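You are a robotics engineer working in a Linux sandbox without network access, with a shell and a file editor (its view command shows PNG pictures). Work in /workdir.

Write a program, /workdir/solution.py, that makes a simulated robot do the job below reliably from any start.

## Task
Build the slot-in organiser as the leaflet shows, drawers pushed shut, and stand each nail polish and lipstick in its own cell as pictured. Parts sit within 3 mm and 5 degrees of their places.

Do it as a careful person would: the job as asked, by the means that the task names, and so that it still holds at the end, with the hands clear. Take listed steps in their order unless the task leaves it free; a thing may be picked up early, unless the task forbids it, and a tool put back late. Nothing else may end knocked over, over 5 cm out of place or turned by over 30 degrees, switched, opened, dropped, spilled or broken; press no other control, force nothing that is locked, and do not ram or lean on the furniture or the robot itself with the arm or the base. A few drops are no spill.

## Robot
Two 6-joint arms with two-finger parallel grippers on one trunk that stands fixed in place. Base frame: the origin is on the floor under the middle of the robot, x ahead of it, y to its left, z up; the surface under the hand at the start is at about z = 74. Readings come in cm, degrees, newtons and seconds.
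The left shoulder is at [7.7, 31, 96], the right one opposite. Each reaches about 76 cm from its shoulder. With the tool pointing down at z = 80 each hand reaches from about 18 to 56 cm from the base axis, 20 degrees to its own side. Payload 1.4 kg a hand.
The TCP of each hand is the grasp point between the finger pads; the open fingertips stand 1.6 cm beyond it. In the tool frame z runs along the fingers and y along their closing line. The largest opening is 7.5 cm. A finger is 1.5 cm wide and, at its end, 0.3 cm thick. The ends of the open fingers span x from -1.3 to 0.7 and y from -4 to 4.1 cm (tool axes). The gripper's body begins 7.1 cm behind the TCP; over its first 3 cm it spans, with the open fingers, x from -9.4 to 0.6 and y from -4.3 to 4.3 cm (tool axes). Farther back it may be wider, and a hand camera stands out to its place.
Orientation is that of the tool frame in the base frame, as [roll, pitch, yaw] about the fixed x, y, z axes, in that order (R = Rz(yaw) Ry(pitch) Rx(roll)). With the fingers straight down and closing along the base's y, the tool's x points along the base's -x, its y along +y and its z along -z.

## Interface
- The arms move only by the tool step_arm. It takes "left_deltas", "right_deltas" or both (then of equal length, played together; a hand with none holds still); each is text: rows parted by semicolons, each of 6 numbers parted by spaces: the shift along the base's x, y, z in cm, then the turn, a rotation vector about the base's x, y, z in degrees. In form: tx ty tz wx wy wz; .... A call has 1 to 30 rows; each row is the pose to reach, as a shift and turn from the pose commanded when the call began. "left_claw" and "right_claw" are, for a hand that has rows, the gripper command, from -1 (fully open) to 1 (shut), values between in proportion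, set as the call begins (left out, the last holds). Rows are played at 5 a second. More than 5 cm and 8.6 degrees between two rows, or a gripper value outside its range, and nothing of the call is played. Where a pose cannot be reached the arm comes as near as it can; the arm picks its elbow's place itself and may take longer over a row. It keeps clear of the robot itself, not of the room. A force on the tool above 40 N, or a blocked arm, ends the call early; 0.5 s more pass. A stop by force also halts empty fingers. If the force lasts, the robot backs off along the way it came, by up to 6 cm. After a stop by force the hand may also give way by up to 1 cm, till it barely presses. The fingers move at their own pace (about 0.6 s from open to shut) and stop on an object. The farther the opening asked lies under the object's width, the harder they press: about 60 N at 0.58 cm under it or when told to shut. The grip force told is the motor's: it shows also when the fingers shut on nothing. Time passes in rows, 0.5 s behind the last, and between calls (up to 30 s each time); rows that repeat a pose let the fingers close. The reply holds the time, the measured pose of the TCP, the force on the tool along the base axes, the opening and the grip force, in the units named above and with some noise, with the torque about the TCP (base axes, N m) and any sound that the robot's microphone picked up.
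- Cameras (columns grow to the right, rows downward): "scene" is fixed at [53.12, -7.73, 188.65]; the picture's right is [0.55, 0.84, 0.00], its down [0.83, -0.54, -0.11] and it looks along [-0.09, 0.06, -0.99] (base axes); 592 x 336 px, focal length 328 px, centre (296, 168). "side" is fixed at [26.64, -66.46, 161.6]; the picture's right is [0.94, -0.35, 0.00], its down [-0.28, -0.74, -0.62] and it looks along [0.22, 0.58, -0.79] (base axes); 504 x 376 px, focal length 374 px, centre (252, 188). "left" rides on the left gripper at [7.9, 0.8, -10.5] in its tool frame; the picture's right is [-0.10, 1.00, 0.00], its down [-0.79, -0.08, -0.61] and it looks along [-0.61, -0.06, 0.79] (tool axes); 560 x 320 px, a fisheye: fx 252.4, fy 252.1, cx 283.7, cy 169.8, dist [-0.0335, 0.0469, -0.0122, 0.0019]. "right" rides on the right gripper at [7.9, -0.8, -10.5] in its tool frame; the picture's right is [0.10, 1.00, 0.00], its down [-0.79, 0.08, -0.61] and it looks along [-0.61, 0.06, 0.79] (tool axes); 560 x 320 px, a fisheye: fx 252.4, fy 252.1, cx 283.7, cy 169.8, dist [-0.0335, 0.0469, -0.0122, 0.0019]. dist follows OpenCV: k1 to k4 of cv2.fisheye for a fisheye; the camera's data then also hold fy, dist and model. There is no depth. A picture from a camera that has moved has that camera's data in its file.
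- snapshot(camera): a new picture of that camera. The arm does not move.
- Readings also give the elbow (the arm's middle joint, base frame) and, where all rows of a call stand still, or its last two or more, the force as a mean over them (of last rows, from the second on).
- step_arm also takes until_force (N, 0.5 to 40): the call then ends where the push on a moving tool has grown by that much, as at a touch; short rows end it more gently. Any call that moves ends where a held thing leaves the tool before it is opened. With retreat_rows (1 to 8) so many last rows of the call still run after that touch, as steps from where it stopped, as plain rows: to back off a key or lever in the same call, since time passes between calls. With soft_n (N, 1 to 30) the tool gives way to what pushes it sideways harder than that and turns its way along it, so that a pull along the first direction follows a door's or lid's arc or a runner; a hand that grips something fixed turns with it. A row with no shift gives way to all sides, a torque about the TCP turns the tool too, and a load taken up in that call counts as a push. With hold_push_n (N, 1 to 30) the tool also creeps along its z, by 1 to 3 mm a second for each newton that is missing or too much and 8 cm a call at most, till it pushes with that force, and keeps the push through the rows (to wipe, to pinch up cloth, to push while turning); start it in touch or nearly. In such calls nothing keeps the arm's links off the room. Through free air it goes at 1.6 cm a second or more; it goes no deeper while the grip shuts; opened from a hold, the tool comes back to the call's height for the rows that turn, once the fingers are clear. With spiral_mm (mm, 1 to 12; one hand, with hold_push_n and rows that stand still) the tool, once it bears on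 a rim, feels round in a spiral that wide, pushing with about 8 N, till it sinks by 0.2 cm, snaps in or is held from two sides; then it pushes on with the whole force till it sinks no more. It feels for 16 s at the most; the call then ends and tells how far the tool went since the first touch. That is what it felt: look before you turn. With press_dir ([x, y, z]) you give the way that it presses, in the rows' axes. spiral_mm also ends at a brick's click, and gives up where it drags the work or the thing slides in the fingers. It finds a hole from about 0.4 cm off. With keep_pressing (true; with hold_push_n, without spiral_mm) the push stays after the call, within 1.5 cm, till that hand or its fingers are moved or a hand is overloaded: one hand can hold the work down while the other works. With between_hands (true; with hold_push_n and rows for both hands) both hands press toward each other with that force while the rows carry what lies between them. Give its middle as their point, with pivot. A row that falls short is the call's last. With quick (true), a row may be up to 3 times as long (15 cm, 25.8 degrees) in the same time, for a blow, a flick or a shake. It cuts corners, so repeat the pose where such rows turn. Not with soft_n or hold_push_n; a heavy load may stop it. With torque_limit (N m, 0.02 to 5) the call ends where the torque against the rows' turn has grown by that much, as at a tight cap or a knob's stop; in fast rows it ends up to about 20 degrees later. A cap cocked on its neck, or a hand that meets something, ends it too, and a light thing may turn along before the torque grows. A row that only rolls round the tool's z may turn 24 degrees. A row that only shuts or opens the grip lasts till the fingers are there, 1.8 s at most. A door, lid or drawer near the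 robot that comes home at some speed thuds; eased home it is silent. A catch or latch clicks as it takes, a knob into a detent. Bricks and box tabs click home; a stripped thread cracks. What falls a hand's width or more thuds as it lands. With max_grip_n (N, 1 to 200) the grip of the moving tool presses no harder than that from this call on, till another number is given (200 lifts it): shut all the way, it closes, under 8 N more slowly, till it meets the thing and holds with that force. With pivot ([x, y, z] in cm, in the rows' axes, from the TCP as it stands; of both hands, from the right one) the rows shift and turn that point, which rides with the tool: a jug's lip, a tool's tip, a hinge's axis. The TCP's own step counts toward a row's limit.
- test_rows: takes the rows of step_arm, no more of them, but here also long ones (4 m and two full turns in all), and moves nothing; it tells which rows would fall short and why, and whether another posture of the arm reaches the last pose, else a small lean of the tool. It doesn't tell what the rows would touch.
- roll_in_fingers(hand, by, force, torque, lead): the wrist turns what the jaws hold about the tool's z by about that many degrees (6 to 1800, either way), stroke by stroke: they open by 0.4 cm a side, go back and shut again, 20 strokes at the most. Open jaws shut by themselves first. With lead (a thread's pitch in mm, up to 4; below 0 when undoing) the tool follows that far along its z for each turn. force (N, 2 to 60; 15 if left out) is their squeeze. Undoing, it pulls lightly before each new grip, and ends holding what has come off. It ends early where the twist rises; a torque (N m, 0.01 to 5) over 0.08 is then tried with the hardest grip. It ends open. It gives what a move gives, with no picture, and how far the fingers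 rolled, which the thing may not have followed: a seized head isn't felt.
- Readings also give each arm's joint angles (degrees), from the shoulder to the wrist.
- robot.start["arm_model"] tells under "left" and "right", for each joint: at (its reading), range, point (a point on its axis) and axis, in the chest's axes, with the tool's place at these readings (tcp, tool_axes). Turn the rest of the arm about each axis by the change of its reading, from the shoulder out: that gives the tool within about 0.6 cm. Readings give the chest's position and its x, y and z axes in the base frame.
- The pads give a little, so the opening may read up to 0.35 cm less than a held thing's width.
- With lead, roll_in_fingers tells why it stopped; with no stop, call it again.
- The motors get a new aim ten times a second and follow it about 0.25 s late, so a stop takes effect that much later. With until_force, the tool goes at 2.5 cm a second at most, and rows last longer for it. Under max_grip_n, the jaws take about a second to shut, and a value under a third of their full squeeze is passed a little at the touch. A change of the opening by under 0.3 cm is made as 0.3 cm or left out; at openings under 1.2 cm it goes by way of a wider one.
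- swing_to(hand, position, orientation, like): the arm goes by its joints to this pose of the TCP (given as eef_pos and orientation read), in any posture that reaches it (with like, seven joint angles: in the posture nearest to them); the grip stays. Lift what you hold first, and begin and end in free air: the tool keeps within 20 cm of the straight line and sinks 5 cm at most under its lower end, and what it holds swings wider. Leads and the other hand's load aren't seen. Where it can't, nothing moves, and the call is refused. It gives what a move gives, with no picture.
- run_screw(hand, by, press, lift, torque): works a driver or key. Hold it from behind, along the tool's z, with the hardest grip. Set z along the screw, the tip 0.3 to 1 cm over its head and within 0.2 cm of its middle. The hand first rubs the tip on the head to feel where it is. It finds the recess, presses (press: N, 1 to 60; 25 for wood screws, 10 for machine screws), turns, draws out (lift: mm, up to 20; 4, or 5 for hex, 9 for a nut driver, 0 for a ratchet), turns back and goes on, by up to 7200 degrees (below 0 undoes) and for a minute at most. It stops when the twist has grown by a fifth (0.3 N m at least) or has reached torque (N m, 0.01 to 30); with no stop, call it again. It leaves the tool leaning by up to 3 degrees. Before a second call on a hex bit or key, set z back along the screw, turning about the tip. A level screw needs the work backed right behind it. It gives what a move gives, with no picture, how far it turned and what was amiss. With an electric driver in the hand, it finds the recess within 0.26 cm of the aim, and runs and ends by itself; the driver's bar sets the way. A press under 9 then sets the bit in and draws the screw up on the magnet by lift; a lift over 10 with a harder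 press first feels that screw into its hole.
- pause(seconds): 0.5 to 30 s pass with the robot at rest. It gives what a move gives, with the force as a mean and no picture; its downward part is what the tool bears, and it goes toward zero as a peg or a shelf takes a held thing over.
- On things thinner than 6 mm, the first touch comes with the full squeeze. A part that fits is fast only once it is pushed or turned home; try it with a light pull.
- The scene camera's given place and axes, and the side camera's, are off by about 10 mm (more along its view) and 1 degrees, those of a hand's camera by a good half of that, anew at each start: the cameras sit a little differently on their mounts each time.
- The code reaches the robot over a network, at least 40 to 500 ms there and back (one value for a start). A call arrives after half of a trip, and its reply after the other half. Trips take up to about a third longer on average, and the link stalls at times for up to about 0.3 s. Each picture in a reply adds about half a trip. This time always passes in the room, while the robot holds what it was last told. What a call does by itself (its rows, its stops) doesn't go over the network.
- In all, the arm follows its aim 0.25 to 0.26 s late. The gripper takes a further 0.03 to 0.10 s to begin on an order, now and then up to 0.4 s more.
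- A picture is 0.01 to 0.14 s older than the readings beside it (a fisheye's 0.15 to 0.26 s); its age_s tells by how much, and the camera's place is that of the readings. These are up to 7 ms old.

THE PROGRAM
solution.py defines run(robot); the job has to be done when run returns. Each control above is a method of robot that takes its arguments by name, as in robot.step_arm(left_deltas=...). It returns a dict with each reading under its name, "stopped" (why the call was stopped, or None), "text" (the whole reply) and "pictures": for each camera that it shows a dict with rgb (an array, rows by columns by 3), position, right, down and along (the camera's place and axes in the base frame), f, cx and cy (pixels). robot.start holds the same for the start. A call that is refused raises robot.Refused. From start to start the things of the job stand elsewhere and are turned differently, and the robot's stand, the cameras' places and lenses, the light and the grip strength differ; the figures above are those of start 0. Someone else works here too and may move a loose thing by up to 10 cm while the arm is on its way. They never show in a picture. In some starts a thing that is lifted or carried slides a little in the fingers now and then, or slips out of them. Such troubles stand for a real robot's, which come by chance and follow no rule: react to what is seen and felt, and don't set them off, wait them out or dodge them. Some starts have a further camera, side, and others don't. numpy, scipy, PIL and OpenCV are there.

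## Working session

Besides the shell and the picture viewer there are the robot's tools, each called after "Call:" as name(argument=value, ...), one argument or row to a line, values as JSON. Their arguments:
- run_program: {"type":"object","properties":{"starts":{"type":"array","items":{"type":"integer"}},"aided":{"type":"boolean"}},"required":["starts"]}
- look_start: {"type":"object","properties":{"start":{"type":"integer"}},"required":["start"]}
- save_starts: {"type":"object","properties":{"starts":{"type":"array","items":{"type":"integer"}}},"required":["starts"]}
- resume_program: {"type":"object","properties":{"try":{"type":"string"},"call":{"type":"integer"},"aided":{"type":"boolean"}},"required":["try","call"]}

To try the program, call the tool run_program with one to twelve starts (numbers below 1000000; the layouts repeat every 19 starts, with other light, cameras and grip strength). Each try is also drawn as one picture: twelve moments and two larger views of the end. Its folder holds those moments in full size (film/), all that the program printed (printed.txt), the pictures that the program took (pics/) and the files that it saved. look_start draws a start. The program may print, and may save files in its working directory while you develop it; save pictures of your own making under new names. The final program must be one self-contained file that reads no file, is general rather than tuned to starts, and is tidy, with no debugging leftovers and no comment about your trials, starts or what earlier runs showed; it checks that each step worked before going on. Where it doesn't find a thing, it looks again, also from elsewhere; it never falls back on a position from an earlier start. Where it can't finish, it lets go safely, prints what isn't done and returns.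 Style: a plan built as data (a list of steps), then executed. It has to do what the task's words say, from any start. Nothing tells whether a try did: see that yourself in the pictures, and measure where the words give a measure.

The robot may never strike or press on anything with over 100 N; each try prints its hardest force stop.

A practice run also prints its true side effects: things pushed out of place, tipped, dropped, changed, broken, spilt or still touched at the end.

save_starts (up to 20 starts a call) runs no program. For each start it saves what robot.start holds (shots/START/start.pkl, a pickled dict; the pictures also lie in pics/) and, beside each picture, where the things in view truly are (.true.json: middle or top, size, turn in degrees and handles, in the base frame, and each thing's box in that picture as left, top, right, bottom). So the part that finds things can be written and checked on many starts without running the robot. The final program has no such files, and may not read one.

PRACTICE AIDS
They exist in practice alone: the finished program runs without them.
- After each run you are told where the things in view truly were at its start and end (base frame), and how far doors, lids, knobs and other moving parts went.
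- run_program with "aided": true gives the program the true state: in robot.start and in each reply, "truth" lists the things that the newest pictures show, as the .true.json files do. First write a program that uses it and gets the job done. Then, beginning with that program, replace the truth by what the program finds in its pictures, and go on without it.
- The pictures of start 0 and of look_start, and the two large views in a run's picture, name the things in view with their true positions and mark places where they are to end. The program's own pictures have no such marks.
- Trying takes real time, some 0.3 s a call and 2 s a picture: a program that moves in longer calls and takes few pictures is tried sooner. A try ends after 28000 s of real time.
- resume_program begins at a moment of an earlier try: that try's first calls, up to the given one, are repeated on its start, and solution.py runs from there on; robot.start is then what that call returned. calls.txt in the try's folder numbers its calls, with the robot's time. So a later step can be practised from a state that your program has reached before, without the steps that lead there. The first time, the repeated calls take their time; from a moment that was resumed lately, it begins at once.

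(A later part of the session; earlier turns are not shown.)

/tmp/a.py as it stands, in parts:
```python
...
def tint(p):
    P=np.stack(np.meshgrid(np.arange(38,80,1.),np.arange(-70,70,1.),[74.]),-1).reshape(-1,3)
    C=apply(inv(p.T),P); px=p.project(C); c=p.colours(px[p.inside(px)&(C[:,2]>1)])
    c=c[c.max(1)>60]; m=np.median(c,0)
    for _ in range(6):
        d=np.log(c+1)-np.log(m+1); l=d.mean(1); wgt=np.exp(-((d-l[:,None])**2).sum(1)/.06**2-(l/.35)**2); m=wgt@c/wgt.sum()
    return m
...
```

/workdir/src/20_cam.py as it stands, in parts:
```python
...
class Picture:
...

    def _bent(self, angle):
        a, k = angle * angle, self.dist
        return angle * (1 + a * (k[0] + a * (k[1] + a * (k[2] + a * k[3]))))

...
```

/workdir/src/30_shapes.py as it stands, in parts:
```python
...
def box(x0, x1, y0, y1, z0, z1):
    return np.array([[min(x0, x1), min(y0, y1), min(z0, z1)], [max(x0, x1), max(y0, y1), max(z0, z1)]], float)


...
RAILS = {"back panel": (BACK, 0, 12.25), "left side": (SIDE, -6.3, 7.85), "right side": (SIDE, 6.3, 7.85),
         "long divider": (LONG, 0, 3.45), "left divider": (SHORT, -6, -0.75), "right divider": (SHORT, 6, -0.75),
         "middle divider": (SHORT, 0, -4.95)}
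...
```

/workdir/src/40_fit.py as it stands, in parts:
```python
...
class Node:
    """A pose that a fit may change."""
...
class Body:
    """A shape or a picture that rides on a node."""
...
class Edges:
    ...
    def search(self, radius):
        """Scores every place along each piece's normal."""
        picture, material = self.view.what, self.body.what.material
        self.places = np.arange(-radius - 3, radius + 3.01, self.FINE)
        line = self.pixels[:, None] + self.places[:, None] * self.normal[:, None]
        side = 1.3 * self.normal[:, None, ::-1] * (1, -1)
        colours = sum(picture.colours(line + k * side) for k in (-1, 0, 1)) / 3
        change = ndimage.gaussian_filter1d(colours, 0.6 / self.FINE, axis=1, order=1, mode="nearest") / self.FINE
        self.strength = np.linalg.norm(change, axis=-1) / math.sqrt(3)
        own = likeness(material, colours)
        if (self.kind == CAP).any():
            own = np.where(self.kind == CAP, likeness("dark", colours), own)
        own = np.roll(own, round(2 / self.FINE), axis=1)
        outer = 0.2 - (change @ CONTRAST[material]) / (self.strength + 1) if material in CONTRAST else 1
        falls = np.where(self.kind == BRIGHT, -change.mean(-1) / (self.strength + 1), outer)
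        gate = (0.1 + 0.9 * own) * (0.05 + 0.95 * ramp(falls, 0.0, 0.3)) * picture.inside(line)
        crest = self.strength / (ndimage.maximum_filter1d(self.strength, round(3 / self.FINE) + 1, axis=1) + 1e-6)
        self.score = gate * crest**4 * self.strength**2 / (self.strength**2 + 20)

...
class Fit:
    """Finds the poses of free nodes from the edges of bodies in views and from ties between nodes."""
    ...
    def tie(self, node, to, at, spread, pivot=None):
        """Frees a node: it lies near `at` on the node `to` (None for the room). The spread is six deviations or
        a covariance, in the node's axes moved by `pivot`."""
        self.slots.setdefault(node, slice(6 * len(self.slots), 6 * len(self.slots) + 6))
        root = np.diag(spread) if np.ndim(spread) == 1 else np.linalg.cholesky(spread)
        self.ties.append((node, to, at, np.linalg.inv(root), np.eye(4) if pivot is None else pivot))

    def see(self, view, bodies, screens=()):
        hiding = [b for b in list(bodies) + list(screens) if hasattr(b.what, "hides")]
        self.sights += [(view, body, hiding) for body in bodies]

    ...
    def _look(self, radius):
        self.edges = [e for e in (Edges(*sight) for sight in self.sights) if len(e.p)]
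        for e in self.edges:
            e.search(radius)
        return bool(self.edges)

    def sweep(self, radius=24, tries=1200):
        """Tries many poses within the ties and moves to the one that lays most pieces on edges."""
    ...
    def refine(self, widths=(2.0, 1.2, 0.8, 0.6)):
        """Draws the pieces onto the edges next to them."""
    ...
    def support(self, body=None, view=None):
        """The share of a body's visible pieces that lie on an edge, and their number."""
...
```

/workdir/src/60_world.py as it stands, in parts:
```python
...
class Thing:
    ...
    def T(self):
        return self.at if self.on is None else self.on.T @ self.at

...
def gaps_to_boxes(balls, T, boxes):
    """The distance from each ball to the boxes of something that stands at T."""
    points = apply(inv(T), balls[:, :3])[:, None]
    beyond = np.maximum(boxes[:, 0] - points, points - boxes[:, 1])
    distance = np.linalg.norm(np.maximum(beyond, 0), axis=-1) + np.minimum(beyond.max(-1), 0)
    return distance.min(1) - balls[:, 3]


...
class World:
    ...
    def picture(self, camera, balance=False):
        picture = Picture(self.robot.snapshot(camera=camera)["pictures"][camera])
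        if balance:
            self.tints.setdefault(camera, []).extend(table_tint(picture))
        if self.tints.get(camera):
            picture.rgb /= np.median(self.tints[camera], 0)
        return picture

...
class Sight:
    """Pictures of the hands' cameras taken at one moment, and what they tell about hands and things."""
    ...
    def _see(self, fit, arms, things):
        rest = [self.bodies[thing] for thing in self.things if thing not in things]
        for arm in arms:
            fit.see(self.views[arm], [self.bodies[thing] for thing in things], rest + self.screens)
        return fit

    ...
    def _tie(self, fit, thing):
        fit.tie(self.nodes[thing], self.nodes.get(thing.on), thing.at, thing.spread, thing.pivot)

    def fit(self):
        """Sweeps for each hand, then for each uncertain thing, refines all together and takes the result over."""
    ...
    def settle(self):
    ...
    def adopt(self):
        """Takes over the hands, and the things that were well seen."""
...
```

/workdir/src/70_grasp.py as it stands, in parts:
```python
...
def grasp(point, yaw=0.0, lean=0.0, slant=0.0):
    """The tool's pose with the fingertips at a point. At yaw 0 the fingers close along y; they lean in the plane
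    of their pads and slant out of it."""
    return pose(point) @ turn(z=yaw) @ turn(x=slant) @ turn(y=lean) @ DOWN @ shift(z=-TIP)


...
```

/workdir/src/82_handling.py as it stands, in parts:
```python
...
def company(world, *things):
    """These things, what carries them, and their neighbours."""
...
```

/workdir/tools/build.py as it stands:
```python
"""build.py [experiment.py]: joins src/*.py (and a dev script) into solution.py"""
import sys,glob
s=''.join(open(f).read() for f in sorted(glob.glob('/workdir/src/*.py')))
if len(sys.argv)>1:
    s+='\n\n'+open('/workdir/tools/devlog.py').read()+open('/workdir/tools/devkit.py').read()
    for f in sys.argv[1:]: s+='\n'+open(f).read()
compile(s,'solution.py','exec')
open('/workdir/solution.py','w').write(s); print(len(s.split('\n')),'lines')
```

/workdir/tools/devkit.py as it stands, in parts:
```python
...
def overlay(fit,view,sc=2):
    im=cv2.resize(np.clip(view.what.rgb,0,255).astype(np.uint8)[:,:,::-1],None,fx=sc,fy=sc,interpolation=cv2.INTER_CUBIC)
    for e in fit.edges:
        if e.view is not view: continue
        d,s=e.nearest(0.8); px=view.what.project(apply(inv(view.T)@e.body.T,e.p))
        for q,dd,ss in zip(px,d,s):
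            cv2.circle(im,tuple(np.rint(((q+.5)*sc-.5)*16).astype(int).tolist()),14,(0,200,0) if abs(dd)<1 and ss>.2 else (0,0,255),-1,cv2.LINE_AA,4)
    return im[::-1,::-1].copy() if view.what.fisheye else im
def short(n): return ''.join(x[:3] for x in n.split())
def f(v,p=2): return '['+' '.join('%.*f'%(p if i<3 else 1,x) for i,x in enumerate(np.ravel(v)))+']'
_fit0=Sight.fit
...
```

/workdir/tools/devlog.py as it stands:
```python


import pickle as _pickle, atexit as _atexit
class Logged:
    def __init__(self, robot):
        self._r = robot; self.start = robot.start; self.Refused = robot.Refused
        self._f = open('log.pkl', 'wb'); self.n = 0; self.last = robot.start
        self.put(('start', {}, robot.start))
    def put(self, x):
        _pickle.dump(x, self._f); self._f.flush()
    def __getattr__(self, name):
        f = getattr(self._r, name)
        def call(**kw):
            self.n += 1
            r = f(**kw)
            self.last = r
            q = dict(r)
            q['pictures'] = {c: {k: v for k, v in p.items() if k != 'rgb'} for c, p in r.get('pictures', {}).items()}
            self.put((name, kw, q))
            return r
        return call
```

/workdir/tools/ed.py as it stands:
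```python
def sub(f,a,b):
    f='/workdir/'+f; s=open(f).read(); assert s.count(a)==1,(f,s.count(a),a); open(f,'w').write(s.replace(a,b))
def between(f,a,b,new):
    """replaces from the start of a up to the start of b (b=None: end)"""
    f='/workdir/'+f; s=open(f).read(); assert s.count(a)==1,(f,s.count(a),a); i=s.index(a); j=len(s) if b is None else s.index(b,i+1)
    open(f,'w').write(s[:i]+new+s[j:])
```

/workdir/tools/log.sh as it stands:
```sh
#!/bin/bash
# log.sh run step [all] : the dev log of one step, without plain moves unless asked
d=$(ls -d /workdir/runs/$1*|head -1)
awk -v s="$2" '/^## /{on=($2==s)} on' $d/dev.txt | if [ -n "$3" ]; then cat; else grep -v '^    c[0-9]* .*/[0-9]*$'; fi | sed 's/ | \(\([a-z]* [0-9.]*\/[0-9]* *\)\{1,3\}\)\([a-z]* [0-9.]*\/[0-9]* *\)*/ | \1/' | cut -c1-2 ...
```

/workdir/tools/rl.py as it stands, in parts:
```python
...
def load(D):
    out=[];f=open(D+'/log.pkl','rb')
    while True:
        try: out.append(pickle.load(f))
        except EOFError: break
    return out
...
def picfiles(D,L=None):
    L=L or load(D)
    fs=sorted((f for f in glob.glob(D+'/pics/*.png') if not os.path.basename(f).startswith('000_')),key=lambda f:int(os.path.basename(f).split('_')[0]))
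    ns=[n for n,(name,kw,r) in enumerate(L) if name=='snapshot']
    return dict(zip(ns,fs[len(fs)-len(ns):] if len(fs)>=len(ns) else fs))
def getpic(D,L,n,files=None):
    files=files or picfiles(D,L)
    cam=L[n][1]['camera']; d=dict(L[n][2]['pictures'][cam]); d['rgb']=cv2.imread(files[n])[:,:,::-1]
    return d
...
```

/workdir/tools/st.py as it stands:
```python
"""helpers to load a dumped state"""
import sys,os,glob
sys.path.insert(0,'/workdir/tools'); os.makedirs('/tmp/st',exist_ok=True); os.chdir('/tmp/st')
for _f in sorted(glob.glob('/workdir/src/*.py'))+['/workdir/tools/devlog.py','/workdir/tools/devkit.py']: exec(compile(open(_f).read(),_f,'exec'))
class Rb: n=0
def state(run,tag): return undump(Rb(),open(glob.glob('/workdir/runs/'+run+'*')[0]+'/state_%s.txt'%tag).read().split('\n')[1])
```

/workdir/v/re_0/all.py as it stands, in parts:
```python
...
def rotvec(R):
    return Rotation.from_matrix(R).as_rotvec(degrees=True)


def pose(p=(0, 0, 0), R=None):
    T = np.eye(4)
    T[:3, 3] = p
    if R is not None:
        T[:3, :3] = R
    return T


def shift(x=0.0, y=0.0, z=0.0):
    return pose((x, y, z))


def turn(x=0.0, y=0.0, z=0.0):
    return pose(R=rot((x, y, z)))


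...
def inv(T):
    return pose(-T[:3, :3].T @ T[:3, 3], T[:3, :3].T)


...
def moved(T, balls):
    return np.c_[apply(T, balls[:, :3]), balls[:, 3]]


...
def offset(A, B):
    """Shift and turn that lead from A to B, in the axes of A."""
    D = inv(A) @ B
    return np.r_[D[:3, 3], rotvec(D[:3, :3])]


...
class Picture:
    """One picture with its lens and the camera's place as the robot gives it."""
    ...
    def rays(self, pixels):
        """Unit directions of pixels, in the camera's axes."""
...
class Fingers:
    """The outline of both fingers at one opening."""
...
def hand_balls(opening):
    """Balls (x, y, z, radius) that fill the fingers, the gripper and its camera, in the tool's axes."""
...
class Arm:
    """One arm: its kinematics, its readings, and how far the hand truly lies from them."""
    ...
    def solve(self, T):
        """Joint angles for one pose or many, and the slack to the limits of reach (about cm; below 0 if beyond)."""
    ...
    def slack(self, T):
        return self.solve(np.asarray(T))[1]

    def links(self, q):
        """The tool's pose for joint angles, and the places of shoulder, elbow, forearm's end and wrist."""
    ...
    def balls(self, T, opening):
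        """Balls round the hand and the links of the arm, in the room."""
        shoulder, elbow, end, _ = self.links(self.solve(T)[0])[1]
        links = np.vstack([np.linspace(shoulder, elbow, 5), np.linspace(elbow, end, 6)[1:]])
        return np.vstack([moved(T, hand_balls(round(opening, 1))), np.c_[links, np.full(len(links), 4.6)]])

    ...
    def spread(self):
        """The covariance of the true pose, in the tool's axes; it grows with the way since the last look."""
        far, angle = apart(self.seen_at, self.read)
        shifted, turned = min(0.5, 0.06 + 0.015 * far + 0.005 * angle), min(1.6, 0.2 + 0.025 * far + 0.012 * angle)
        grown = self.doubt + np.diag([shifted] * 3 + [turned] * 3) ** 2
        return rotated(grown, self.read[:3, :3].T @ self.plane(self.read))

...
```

View /workdir/v/a.png

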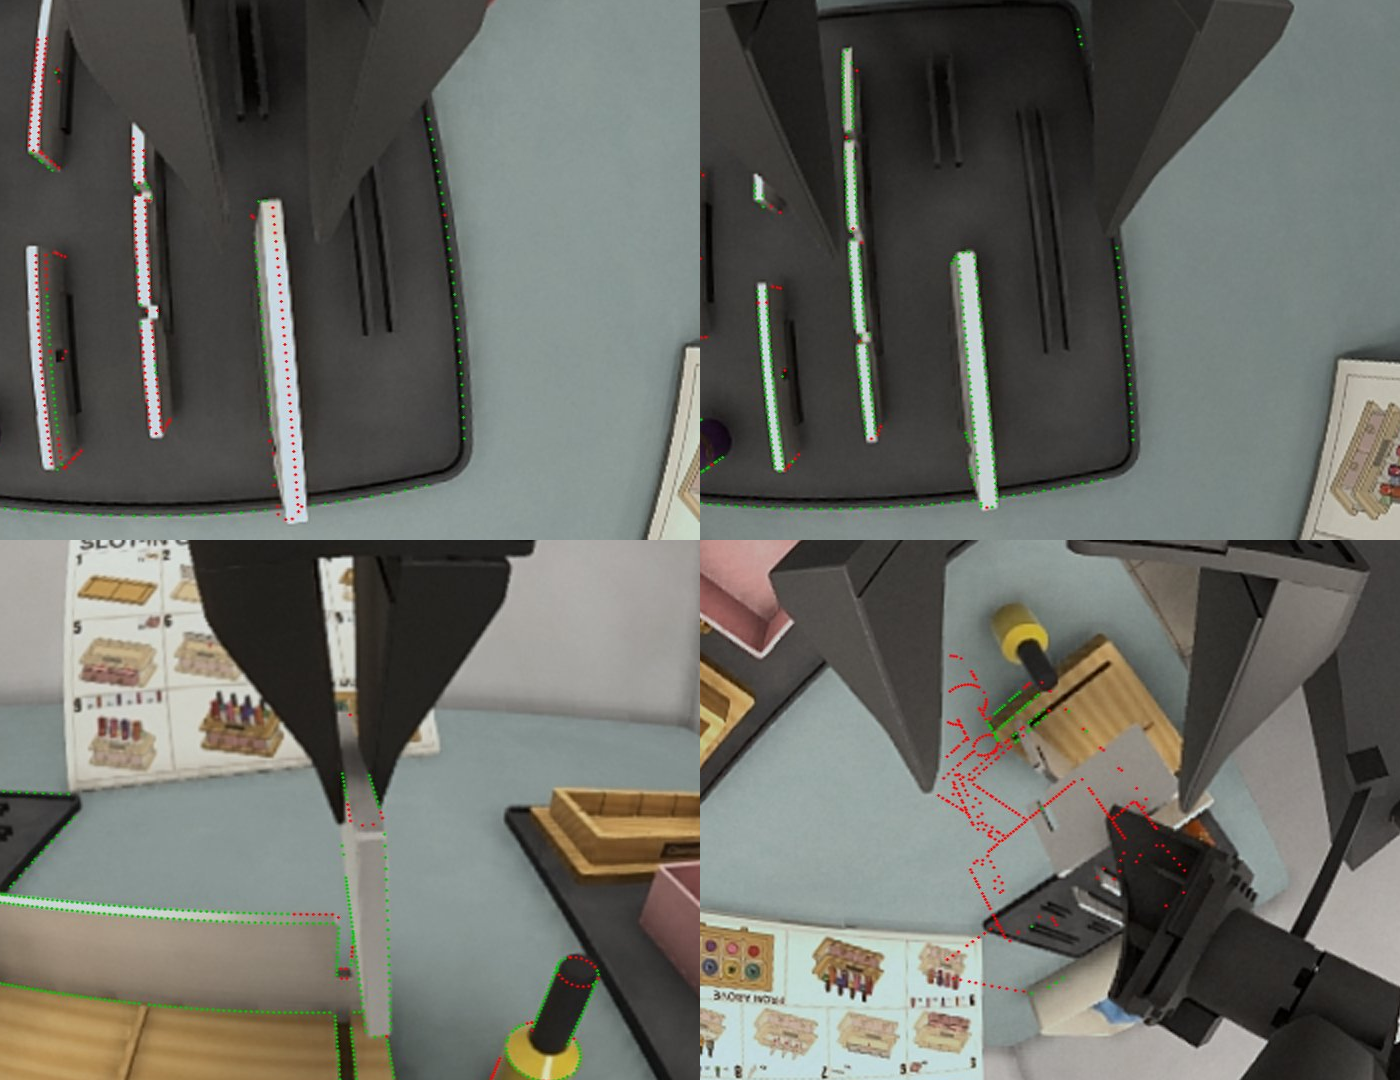

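```bash
cd /workdir && cat >> tools/st.py <<'E'
from rl import load,picfiles,getpic
def pics(run,*ns):
    D=glob.glob('/workdir/runs/'+run+'*')[0]; L=load(D); F=picfiles(D,L); out={}
    for n in ns: out[L[n][1]['camera']]=Picture(getpic(D,L,n,F))
    return out
def relook(w,run,ns,things):
    P=pics(run,*ns); d={}
    for cam,p in P.items():
        a=getattr(w,cam); p.rgb/=np.median(w.tints[cam],0); a.read=p.T@inv(a.given_mount); d[a]=p
    return Sight(w,d,things)
def show(s): print(' '.join('%s%s'%(a.name[0],f(offset(a.T,s.nodes[a].T))) for a in s.views),'|',' '.join('%s %.2f/%d'%(short(x.name),x.support,x.pieces) for x in s.things if x.pieces>3))
E
python3 - <<'E'
import sys; sys.path.insert(0,'/workdir/tools')
from st import *
import st
w=state('020_start3','f6_2'); t=w['right side']
for n in RAILS: 
    if w[n].on is w['rack']: print(n,f(offset(shift(*RAILS[n][1:],0.5),w[n].at)),w[n].spread)
s=relook(w,'020_start3',[122],company(w,t)); print([x.name for x in s.things]); s.settle(); show(s)
s=relook(w,'020_start3',[122],company(w,t)); st._fit0(s); show(s)
w=state('020_start1','f6_1'); t=w['right side']
print(w.right.error,np.sqrt(np.diag(w.right.doubt)),np.sqrt(np.diag(w.right.spread())), w.right.solve(w.right.read)[0], f(offset(w.right.given_mount,w.right.mount)))
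w.right.doubt=np.diag([1,1,1,5,5,5.])**2
s=relook(w,'020_start1',[105,106],company(w,t,w['base'])); st._fit0(s); show(s); s.adopt(); print(w.right.error)
E
grep -E "^  L" runs/020_start1/dev.txt | grep -o "L[0-9]*\|r\[[^]]*\]" | tr '\n' ' ' | sed 's/L[0-9]* L/L/g' | cut -c1-1200
```

```text
right side [-0.11 0.11 0.00 0.2 -0.0 0.1] [0.3  0.15 0.03 2.   0.2  0.5 ]
long divider [-0.17 0.04 0.00 -0.0 0.0 0.2] [0.3  0.15 0.03 2.   0.2  0.5 ]
left divider [0.00 0.00 0.00 0.0 0.0 0.0] [0.3  0.15 0.03 2.   0.2  0.5 ]
right divider [-0.02 0.01 -0.00 -0.0 -0.0 0.0] [0.3  0.15 0.03 2.   0.2  0.5 ]
middle divider [0.04 -0.03 -0.00 0.3 0.0 0.0] [0.3  0.15 0.03 2.   0.2  0.5 ]
['right side', 'rack', 'long divider', 'right divider', 'left divider', 'purple lipstick', 'middle divider']
l[-0.01 -0.01 -0.00 -0.0 -0.0 -0.0] | rigsid 0.34/77 rac 0.98/84 londiv 0.22/72 rigdiv 0.24/61 lefdiv 0.25/35 purlip 0.88/57 middiv 0.19/57
l[-0.02 -0.00 -0.02 0.0 0.0 -0.0] | rigsid 0.36/66 rac 0.97/84 londiv 0.23/72 rigdiv 0.29/60 lefdiv 0.25/35 purlip 0.88/57 middiv 0.19/57
[-1.18 -1.56 -1.58 -2.56  5.15  1.72] [0.07 0.1  0.07 0.18 0.17 0.19] [0.51 0.5  0.51 1.61 1.61 1.61] [-45.    31.01 135.97  74.73  14.54  52.27] [0.07 -0.89 -0.82 -0.1 0.1 0.1]
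l[-0.01 0.00 -0.01 -0.0 0.0 0.0] r[3.52 1.02 1.10 -0.9 4.2 -5.9] | rigsid 0.80/104 bas 0.99/161 bacpan 0.84/137 lefsid 0.89/46 rac 0.97/37 yelpol 0.62/120 purlip 0.82/31 rigdiv 0.64/3
[ 1.    0.53  0.76  2.15 -0.03 -0.25]
L5 L7 r[-0.04 -0.16 0.32 -0.6 4.2 -1.0] L7 r[-0.29 0.04 0.35 -0.6 4.2 -0.5] L9 L11 r[-0.00 -0.15 0.08 0.0 0.1 -0.0] L11 r[-0.00 0.01 0.06 0.0 0.1 -0.0] L13 r[-0.20 -0.13 -0.07 -0.0 -0.0 0.0] L13 r[0.00 -0.00 -0.08 -0.1 0.0 0.0] L16 r[1.84 -0.61 0.24 0.1 0.2 0.6] L19 r[0.12 -0.06 0.02 0.0 0.1 -0.1] L26 r[0.46 0.09 0.00 0.0 0.0 0.1] L31 L41 r[0.67 -0.15 0.91 1.8 -0.5 -0.8] L44 r[0.02 -0.00 0.02 0.0 -0.1 -0.0] L52 r[0.06 0.01 0.02 -0.0 -0.1 -0.1] L60 L67 r[0.28 0.45 0.15 -1.8 0.8 -0.9] L72 r[0.25 1.41 -0.18 -3.0 -0.0 -0.4] L75 r[0.24 1.42 -0.18 -3.0 0.1 -0.5] L86 r[-0.07 1.21 0.71 -1.7 0.1 -0.0] L94 L102 r[0.22 -0.40 0.24 1.3 1.7 0.5] L106 r[0.23 -0.37 0.17 1.6 1.7 0.4] L110 r[0.30 -0.27 0.30 1.5 1.6 0.4] 
```

```bash
cd /workdir && python3 - <<'E'
import sys; sys.path.insert(0,'/workdir/tools')
from st import *
import st
w=state('020_start3','f6_2'); t=w['right side']
s=relook(w,'020_start3',[122],company(w,t))
for dy in (0,0.1,0.2,0.25,0.3,0.35,0.4):
    T0=t.T; s.nodes[t].T=T0@shift(y=dy); fit=Fit(); s._tie(fit,t); s._see(fit,s.views,[t]); fit._look(16); e=fit.edges[0]
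    k=len(e.places)//2; print(dy,len(e.p),'%.1f'%(100*(e.score[:,k-1:k+2].max(1)*e.weight).sum()/len(e.p)),'%.2f'%fit.support()[0])
for i in range(3):
    s.nodes[t].T=T0; fit=Fit(); fit.random=np.random.default_rng(i); s._tie(fit,t); s._see(fit,s.views,[t]); fit.sweep(16,600); print(f(offset(T0,s.nodes[t].T)))
E
```

```text
0 90 25.8 0.33
0.1 91 4.7 0.04
0.2 93 3.8 0.04
0.25 93 3.7 0.05
0.3 94 3.1 0.04
0.35 95 2.1 0.03
0.4 95 1.6 0.02
[-0.01 0.06 -0.00 2.9 0.0 0.1]
[0.01 0.05 -0.00 2.9 0.0 0.1]
[0.00 0.05 -0.00 2.9 0.0 0.1]
```

```bash
cd /workdir && python3 - <<'E'
import sys; sys.path.insert(0,'/workdir/tools')
from st import *
import st
w=state('020_start3','f6_2'); t=w['right side']
s=relook(w,'020_start3',[122],company(w,t))
for dy in (-0.1,-0.2,-0.3,-0.4,-0.5,-0.6):
    T0=t.T; s.nodes[t].T=T0@shift(y=dy); fit=Fit(); s._tie(fit,t); s._see(fit,s.views,[t]); fit._look(16); e=fit.edges[0]
    k=len(e.places)//2; print(dy,len(e.p),'%.1f'%(100*(e.score[:,k-1:k+2].max(1)*e.weight).sum()/len(e.p)),'%.2f'%fit.support()[0])
a=w.left; print(a.opening, f(offset(a.given_mount,a.mount)))
ims=[]
for n in (119,122):
    p=pics('020_start3',n)['left']; fit=Fit(); node=Node(a.mount); fit.tie(node,None,a.mount,[.01]*6); v=Body(p,node); fit.see(v,[Body(Fingers(a.opening if n==122 else 7.45),Node(np.eye(4)))]); fit.refine(); print(n,fit.support())
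    ims.append(overlay(fit,v,2)[:,250:950])
cv2.imwrite('/workdir/v/a.png',np.hstack(ims))
E
tools/log.sh 020_start3 6 all | tail -9
```

```text
-0.1 88 7.5 0.07
-0.2 84 13.8 0.16
-0.3 79 31.2 0.36
-0.4 76 1.4 0.01
-0.5 73 1.5 0.02
-0.6 72 2.2 0.00
2.34 [0.55 -0.21 0.39 0.2 0.4 -0.0]
119 (np.float64(0.6281412529282467), np.float64(177.81841609096153))
122 (np.float64(0.09333352808363159), np.float64(175.88039604104935))
    c118 t296 l n14 at[54.6 21.1 86.0] off[-0.02 0.09 0.00 -0.1 0.3 0.3] F[-1 -0 -0] w7.42/0
  L119 0.2s l[-0.09 -0.01 0.22 0.6 0.5 0.7] | rigsid 0.99/65 rac 0.96/67 londiv 0.91/88 
     truth rigsid err[-0.41 0.33 0.00] yaw -89.8/-90 tilt 0.1/0
    c120 t299 l n4 at[54.6 21.0 86.0] off[-0.07 0.06 -0.05 -0.2 0.6 0.3] F[-1 1 -0] w2.34/0
    c121 t302 l n9 at[54.6 19.7 82.5] off[-0.05 0.06 -0.04 -0.2 0.3 0.0] F[-2 -1 0] w2.34/0
  L122 0.2s l[-0.11 -0.08 -0.07 0.1 -0.1 -0.1] | rigsid 0.36/66 rac 0.97/84 londiv 0.23/72 
     truth rigsid err[-0.60 0.33 -0.01] yaw -89.8/-90 tilt 1.6/0
FAILED the right side is not where it was
== f6_2 call 122 cpu 30
```

View /workdir/v/a.png

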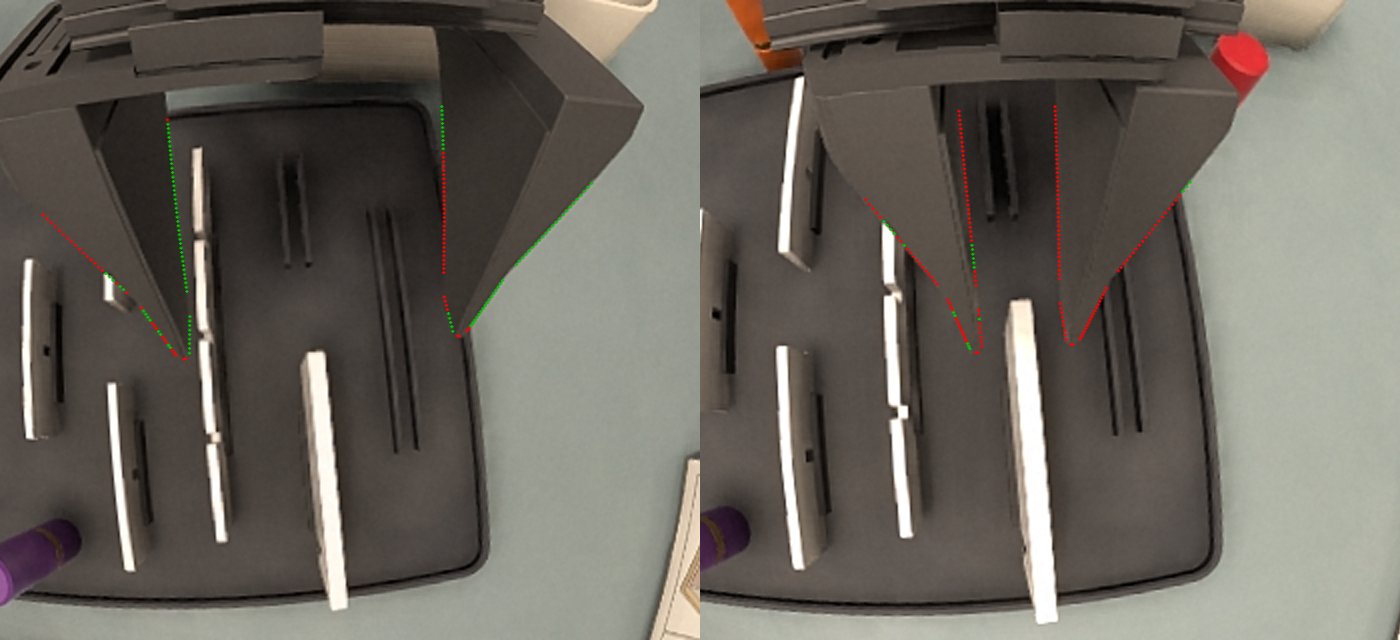

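```bash
cd /workdir && python3 - <<'E'
import sys; sys.path.insert(0,'/workdir/tools')
from st import *
import st
w=state('020_start3','f6_2'); t=w['right side']
s=relook(w,'020_start3',[122],company(w,t)); T0=t.T
s.nodes[t].T=T0@shift(y=-0.27); fit=Fit(); fit.tie(s.nodes[t],None,s.nodes[t].T,[.5,.5,.5,2,2,2]); s._see(fit,s.views,[t]); fit.refine(); print(fit.support(),f(offset(T0,s.nodes[t].T)))
a=w.left
fit=Fit(); fit.tie(s.nodes[a],None,a.T,[.5,.5,.5,2,2,2]); s.nodes[t].T=T0; ps=[x for x in s.things if x.name in RAILS]; s._see(fit,s.views,ps); fit.sweep(20).refine(); print(fit.support(),f(offset(a.T,s.nodes[a].T)))
w=state('020_start3','f6_1'); print(w.left.error, w['rack'].T[:3,3])
w=state('020_start3','f6_2'); print(w.left.error, w['rack'].T[:3,3],w['rack'].spread, w['purple lipstick'].spread)
E
grep -A3 -n "L119" runs/020_start3/dev.txt | head -3 | cut -c1-250
```

```text
(np.float64(0.3469417399772413), np.float64(72.39262246243462)) [0.05 -0.27 0.18 0.1 -0.0 -0.0]
(np.float64(0.24373735596073406), np.float64(306.55448823722963)) [-0.08 -0.03 0.10 -0.3 0.2 -0.3]
[-0.79  0.33  0.17  0.86 -3.03 -1.12] [45.96 22.08 74.  ]
[-0.72  0.45  0.18  0.84 -3.2  -1.04] [45.92 21.7  74.  ] [0.12 0.17 0.05 0.19 0.19 0.66] [0.1  0.1  0.03 0.14 0.15 4.  ]
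224:  L119 0.2s l[-0.09 -0.01 0.22 0.6 0.5 0.7] | rigsid 0.99/65 rac 0.96/67 londiv 0.91/88 rigdiv 0.66/51 lefdiv 0.72/4 purlip 0.90/45 middiv 0.35/50
225-     truth rigsid err[-0.41 0.33 0.00] yaw -89.8/-90 tilt 0.1/0
226-    c120 t299 l n4 at[54.6 21.0 86.0] off[-0.07 0.06 -0.05 -0.2 0.6 0.3] F[-1 1 -0] w2.34/0
```

```bash
cd /workdir && python3 - <<'E'
import sys; sys.path.insert(0,'tools')
from ed import *
sub('src/60_world.py','''            picture.rgb /= np.median(self.tints[camera], 0)
''','''            picture.balance(np.median(self.tints[camera], 0))
''')
sub('src/20_cam.py','''    def _bent(self''','''    def balance(self, tint):
        """Takes out a colour cast, and keeps glare white."""
        self.rgb = np.minimum(self.rgb / tint, 250 / tint.max())

    def _bent(self''')
sub('tools/st.py',"p.rgb/=np.median(w.tints[cam],0)","p.balance(np.median(w.tints[cam],0))")
sub('src/40_fit.py','''        own = np.roll(own, round(2 / self.FINE), axis=1)
''','''        beyond = np.roll(own, -round(2.5 / self.FINE), axis=1) * (material == "dark")
        own = np.roll(own, round(2 / self.FINE), axis=1) * (1 - beyond)
''')
E
python3 - <<'E'
import sys; sys.path.insert(0,'/workdir/tools')
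from st import *
import st
w=state('020_start3','f6_2'); t=w['right side']; print(np.median(w.tints['left'],0))
s=relook(w,'020_start3',[122],company(w,t)); st._fit0(s); show(s)
E
```

```text
[1.27 1.19 1.14]
l[-0.06 0.07 0.22 -0.2 0.1 -0.1] | rigsid 1.00/74 rac 0.99/85 londiv 0.96/74 rigdiv 0.93/62 lefdiv 0.87/36 purlip 0.86/58 middiv 0.90/58
```

```bash
cd /workdir && grep -A2 "L83 " runs/020_start0/dev.txt | cut -c1-220; python3 -c "
import cv2,numpy as np
b=cv2.imread('runs/020_start0/L0083.jpg')
cv2.imwrite('v/a.png',np.hstack([b[40:640,250:900],b[680:1280,150:950]]))"; tools/log.sh 020_start0 4 all | grep "c8[0-9]\|c7[6-9]"
```

```text
  L83 0.5s l[-0.03 0.04 -0.06 0.1 -0.1 0.0] r[0.01 -0.01 -0.00 -0.0 -0.0 -0.0] | bacpan 0.89/88 bas 0.96/286 rac 0.97/27 oralip 0.99/20 pinlip 0.85/24 yelpol 0.72/45 tra 0.89/28  grip[-0.16 0.00 -0.19 0.1 2.0 -0.1]
     truth bacpan err[-0.37 0.15 -0.27] yaw -88.0/92 tilt 1.9/1 bas err[-0.32 0.21 -0.02] yaw -87.9/-88 tilt 0.0/0
    c84 t180 l n3 at[41.5 -1.6 80.5] off[0.02 -0.06 0.11 -0.2 -0.1 0.0] F[2 -2 1] w0.53/60
    c76 t166 l n6 at[41.4 -1.8 81.7] off[-0.08 -0.16 -0.28 -0.4 0.4 0.3] F[0 0 -1] w0.53/60
    c77 t168 l n9 at[41.0 -1.8 81.3] off[-0.04 -0.12 -0.37 -0.7 0.1 0.6] F[2 -2 -1] w0.53/61
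    c78 t170 l n7 at[41.6 -1.1 81.0] off[-0.16 0.28 -0.31 0.4 0.4 0.7] F[-3 0 1] w0.53/60
    c79 t172 l n7 at[41.6 -1.2 80.9] off[-0.13 0.06 -0.09 -0.1 0.6 0.6] F[-1 0 -0] w0.53/60
    c80 t176 l n13 at[41.6 -1.3 80.4] off[-0.20 0.18 -0.12 0.1 0.5 0.4] F[-1 0 2] w0.53/60
    c81 t178 l n11 at[41.6 -1.6 80.4] off[-0.16 -0.01 -0.10 -0.3 0.7 0.3] F[2 -3 4] w0.53/60
    c84 t180 l n3 at[41.5 -1.6 80.5] off[0.02 -0.06 0.11 -0.2 -0.1 0.0] F[2 -2 1] w0.53/60
    c85 t183 l n10 at[41.5 -1.6 83.2] off[-0.05 0.00 -0.22 0.3 0.2 -0.0] F[-0 0 -1] w0.53/60
    c86 t184 l n5 at[41.9 -1.6 84.5] off[0.11 -0.08 0.24 -0.2 -0.2 0.0] F[-0 0 -1] w0.53/60
    c87 t188 r n13 at[26.5 -4.8 93.8] off[0.09 0.08 -0.02 -0.0 0.3 -0.2] F[-0 0 0] w7.49/0
```

View /workdir/v/a.png

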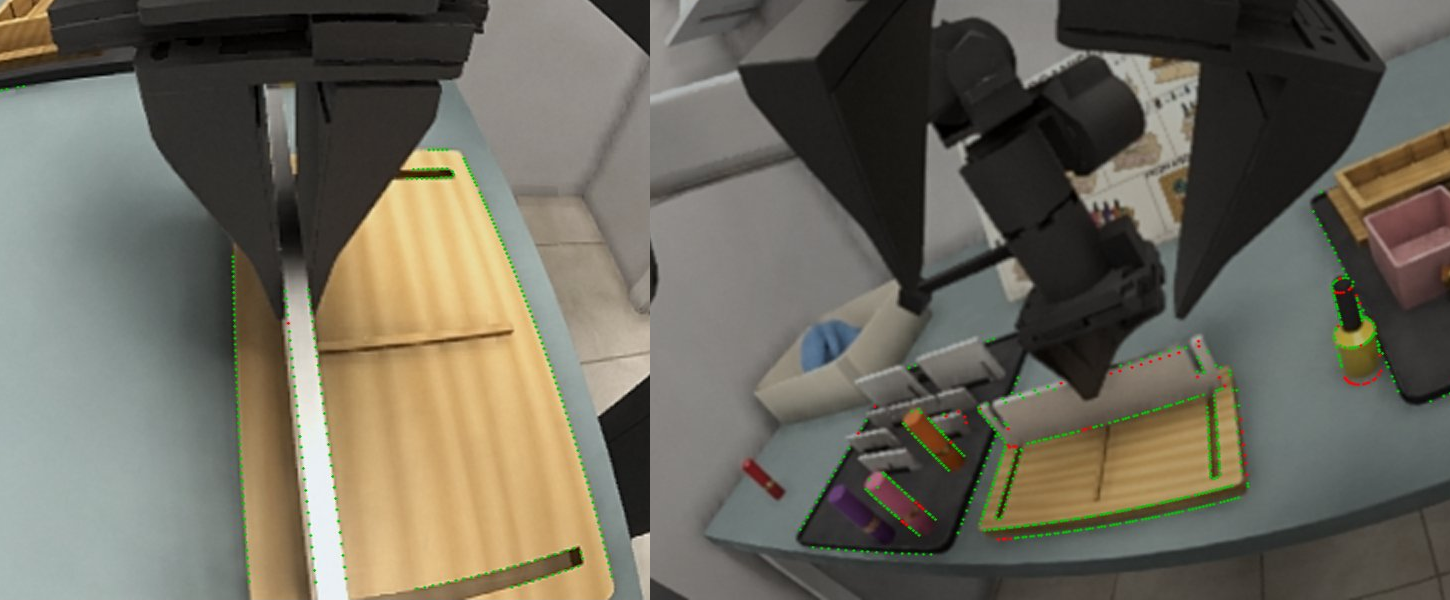

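```bash
cd /workdir && python3 - <<'E'
import sys; sys.path.insert(0,'/workdir/tools')
from st import *
L=load('/workdir/runs/020_start0'); print([l for l in L[222][2]['text'].split('\n') if 'reach' in l])
w=state('020_start0','f8_0'); a=w.left; print(a.solve(a.read)[0]); B=a.balls(a.read,7.5); print(a.links(a.solve(a.read)[0])[1]); print(B[np.argsort(B[:,0]-B[:,3])[:12]])
rows=np.array([r.split() for r in L[224][1]['left_deltas'].split(';')],float); print(rows[[0,-1]])
E
grep -l "robot's body" runs/*/calls.txt runs/*/printed.txt runs/*/dev.txt 2>/dev/null; grep -h -o "the arm would meet[^;)]*" runs/*/*.txt | sort | uniq -c; python3 -c "
import cv2
im=cv2.imread('shots/3/pics/000_scene.png'); im2=cv2.imread('shots/3/pics/000_side.png')
import numpy as np
a=cv2.resize(im[:230,60:540],None,fx=2,fy=2); b=cv2.resize(im2[:,:330],None,fx=460/376,fy=460/376); cv2.imwrite('v/a.png',np.hstack([a,b]))"
```

```text
["left hand out of reach, approached as far as the arm can: row 13 (row 13: the arm would meet the robot's body; short by 0.5 cm and 4.0 degrees)"]
[-49.56  14.53 135.37  69.88  51.92  26.36]
[[  7.3   31.52  96.  ]
 [ 11.59  36.56 121.56]
 [ 22.93  49.87 103.37]
 [ 19.86  46.26  97.68]]
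[[  7.3   31.52  96.     4.6 ]
 [  8.37  32.78 102.39   4.6 ]
 [  9.44  34.04 108.78   4.6 ]
 [ 10.52  35.3  115.17   4.6 ]
 [ 11.59  36.56 121.56   4.6 ]
 [ 13.86  39.22 117.92   4.6 ]
 [ 16.13  41.88 114.28   4.6 ]
 [ 18.39  44.54 110.64   4.6 ]
 [ 16.13  35.39  93.65   1.28]
 [ 16.31  36.98  91.62   1.28]
 [ 16.48  38.58  89.59   1.28]
 [ 19.86  46.26  97.68   4.6 ]]
[[  0.06  -0.31  -0.14  -2.15   1.24   1.86]
 [  1.05  -4.7    1.13 -41.12  24.6   35.41]]
runs/020_start0/dev.txt
      2 the arm would meet the other arm
      3 the arm would meet the robot's body
```

View /workdir/v/a.png

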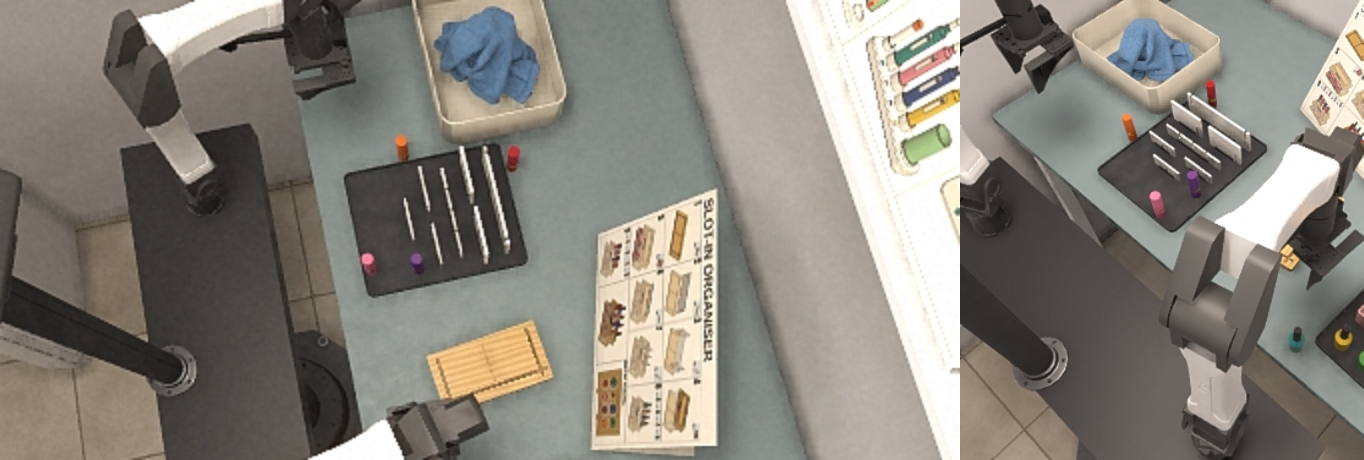

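```bash
cd /workdir && python3 - <<'E'
import sys; sys.path.insert(0,'/workdir/tools')
from st import *
import pickle
st=pickle.load(open('/workdir/shots/3/start.pkl','rb'))
def ray(cam,px):
    p=Picture(st['pictures'][cam]); return p.T[:3,3],p.T[:3,:3]@p.rays(np.array(px,float))
def at(cam,px,z):
    o,d=ray(cam,px); return o+d*(z-o[2])/d[2]
s=376/460
for z in (87,89,91):
    print(z,[at('scene',p,z)[:2].round(1).tolist() for p in((186,62.5),(120.5,75),(207,215),(162,100),(145,185))],[at('side',p,z)[:2].round(1).tolist() for p in((40*s,158*s),(30*s,225*s),(80*s,365*s),(370*s,455*s))])
w=state('020_start0','f8_0'); a=w.left; B=a.balls(a.read,7.5)[:-10]
print(gaps_to_boxes(B,np.eye(4),box(-13,13,-40,40,0,89)[None]).min())
E
```

```text
87 [[15.1, 42.2], [-9.3, 42.5], [13.0, -15.2], [4.2, 29.5], [-6.3, -0.3]] [[16.8, 41.8], [6.1, 29.2], [-3.9, -0.4], [16.3, -44.3]]
89 [[15.4, 41.1], [-8.6, 41.4], [13.5, -15.4], [4.7, 28.6], [-5.6, -0.7]] [[16.4, 39.7], [6.0, 27.4], [-3.8, -1.5], [16.0, -44.3]]
91 [[15.8, 40.0], [-7.9, 40.3], [13.9, -15.7], [5.2, 27.7], [-4.9, -1.2]] [[16.0, 37.7], [5.8, 25.6], [-3.7, -2.5], [15.6, -44.3]]
2.253762148489092
```

```bash
cd /workdir && cat > exp/body.py <<'E'
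def run(robot):
    import re
    arm=Arm('right',robot.start); S=arm.read
    for name,y,z,R in [('cam+y',0,80.5,grasp((0,0,0),90)),('cam-y',0,80.5,grasp((0,0,0),-90)),('cam+y',-12,80.5,grasp((0,0,0),90)),('cam+y lo',0,76,grasp((0,0,0),90)),('hi',0,84,grasp((0,0,0),90)),('hi',0,87,grasp((0,0,0),90)),('hi',0,90,grasp((0,0,0),90)),
        ('tilt6',0,80.5,turn(y=-6)@grasp((0,0,0),90)),('tilt25',0,78,turn(y=-25)@grasp((0,0,0),90)),('camback',-5,80,grasp((0,0,0),0)),('camfwd',-5,80,grasp((0,0,0),180))]:
        P=[pose((30,y,z),R[:3,:3])]+[pose((x,y,z),R[:3,:3]) for x in np.arange(29,14.7,-0.5)]
        rows=';'.join(' '.join('%.3f'%v for v in np.r_[T[:3,3]-S[:3,3],rotvec(T[:3,:3]@S[:3,:3].T)]) for T in P)
        try: t=robot.test_rows(right_deltas=rows)['text']
        except Exception as e: t=str(e)
        m=re.search(r'row (\d+): ([^;]*)',t); 
        if m:
            k=int(m.group(1))-1; B=moved(P[k],hand_balls(7.5)); g=gaps_to_boxes(B,np.eye(4),box(-10,15,-43,43,0,89)[None])
            print(name,y,z,'x',P[k][0,3],m.group(2)[:40],'gap %.1f'%g.min(),B[np.argmin(g)].round(1),'slack %.1f'%arm.slack(P[k]))
        else: print(name,y,z,t[:150])
E
python3 tools/build.py exp/body.py
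```

```text
2405 lines
```

Call:
run_program(
  starts=[0],
  aided=true,
)

```text
start 0: the program ran to its end; ended at 1 s after 11 calls; force stops 0; side effects: none; picture: runs/021_start0/film.png
truly, at the start (base frame, cm): organiser base middle [51.7, -5.2, 75.0], turned 14.0 degrees; back panel middle [63.7, 26.5, 77.5], turned -90.0 degrees; side panel middle [59.3, 32.8, 77.5], turned -90.0 degrees; side panel middle [59.3, 20.2, 77.5], turned -90.0 degrees; small drawer middle [47.7, -30.5, 76.7], turned -90.0 degrees; small drawer middle [47.7, -42.5, 76.7], turned -90.0 degrees; top deck middle [60.5, -36.5, 76.2], turned -90.0 degrees; long divider middle [54.9, 26.5, 76.0], turned -90.0 degrees; short divider middle [50.7, 32.5, 76.0], turned -90.0 degrees; short divider middle [50.7, 20.5, 76.0], turned -90.0 degrees; short divider middle [46.5, 26.5, 76.0], turned -90.0 degrees; teal nail polish middle [33.6, -36.9, 78.0], turned 130.0 degrees; yellow nail polish middle [41.2, -21.6, 78.0], turned -24.0 degrees; blue nail polish middle [33.9, -42.9, 78.0], turned -93.0 degrees; green nail polish middle [39.7, -37.6, 78.5], turned -81.0 degrees; red lipstick middle [55.0, 12.0, 77.7], turned 39.0 degrees
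truly, at the end (base frame, cm): organiser base middle [51.7, -5.2, 75.0], turned 14.0 degrees; back panel middle [63.7, 26.5, 77.5], turned -90.0 degrees; side panel middle [59.3, 32.8, 77.5], turned -90.0 degrees; side panel middle [59.3, 20.2, 77.5], turned -90.0 degrees; small drawer middle [47.7, -30.5, 76.7], turned -90.0 degrees; small drawer middle [47.7, -42.5, 76.7], turned -90.0 degrees; top deck middle [60.5, -36.5, 76.2], turned -90.0 degrees; long divider middle [54.9, 26.5, 76.0], turned -90.0 degrees; short divider middle [50.7, 32.5, 76.0], turned -90.0 degrees; short divider middle [50.7, 20.5, 76.0], turned -90.0 degrees; short divider middle [46.5, 26.5, 76.0], turned -90.0 degrees; teal nail polish middle [33.6, -36.9, 78.0], turned 130.0 degrees; yellow nail polish middle [41.2, -21.6, 78.0], turned -24.0 degrees; blue nail polish middle [33.9, -42.9, 78.0], turned -93.0 degrees; green nail polish middle [39.7, -37.6, 78.5], turned -81.0 degrees; red lipstick middle [55.0, 12.0, 77.7], turned 39.0 degrees
cam+y 0 80.5 x 22.0 the arm would meet the robot's body gap 0.7 [17.   5.8 86.7  1.3] slack 8.8
cam-y 0 80.5 x 30.0 joint 6 at its end (1 is at the shoulder gap 8.7 [25.  -5.8 86.7  1.3] slack -3.8
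cam+y -12 80.5 x 22.0 the arm would meet the robot's body gap 0.7 [17.  -6.2 86.7  1.3] slack 8.8
cam+y lo 0 76 x 22.0 the arm would meet the robot's body gap 0.7 [17.   5.8 82.2  1.3] slack 10.4
hi 0 84 x 20.5 the arm would meet the robot's body gap -0.5 [15.6  2.6 88.7  1.1] slack 7.6
hi 0 87 x 20.0 the arm would meet the robot's body gap 0.1 [15.7  3.1 89.1  0.6] slack 6.4
hi 0 90 every row is in reach
tilt6 0 80.5 x 23.0 the arm would meet the robot's body gap 1.1 [17.4  5.8 86.1  1.3] slack 9.5
tilt25 0 78 x 24.5 the arm would meet the robot's body gap -0.5 [18.1  4.4 88.2  3.6] slack 12.4
camback -5 80 x 16.5 the arm would meet the robot's body gap -0.4 [ 8.  -5.  91.5  2.9] slack 9.5
camfwd -5 80 x 30.0 joint 6 at its end (1 is at the shoulder gap 5.4 [22.1 -1.8 88.6  1.7] slack -2.0
```

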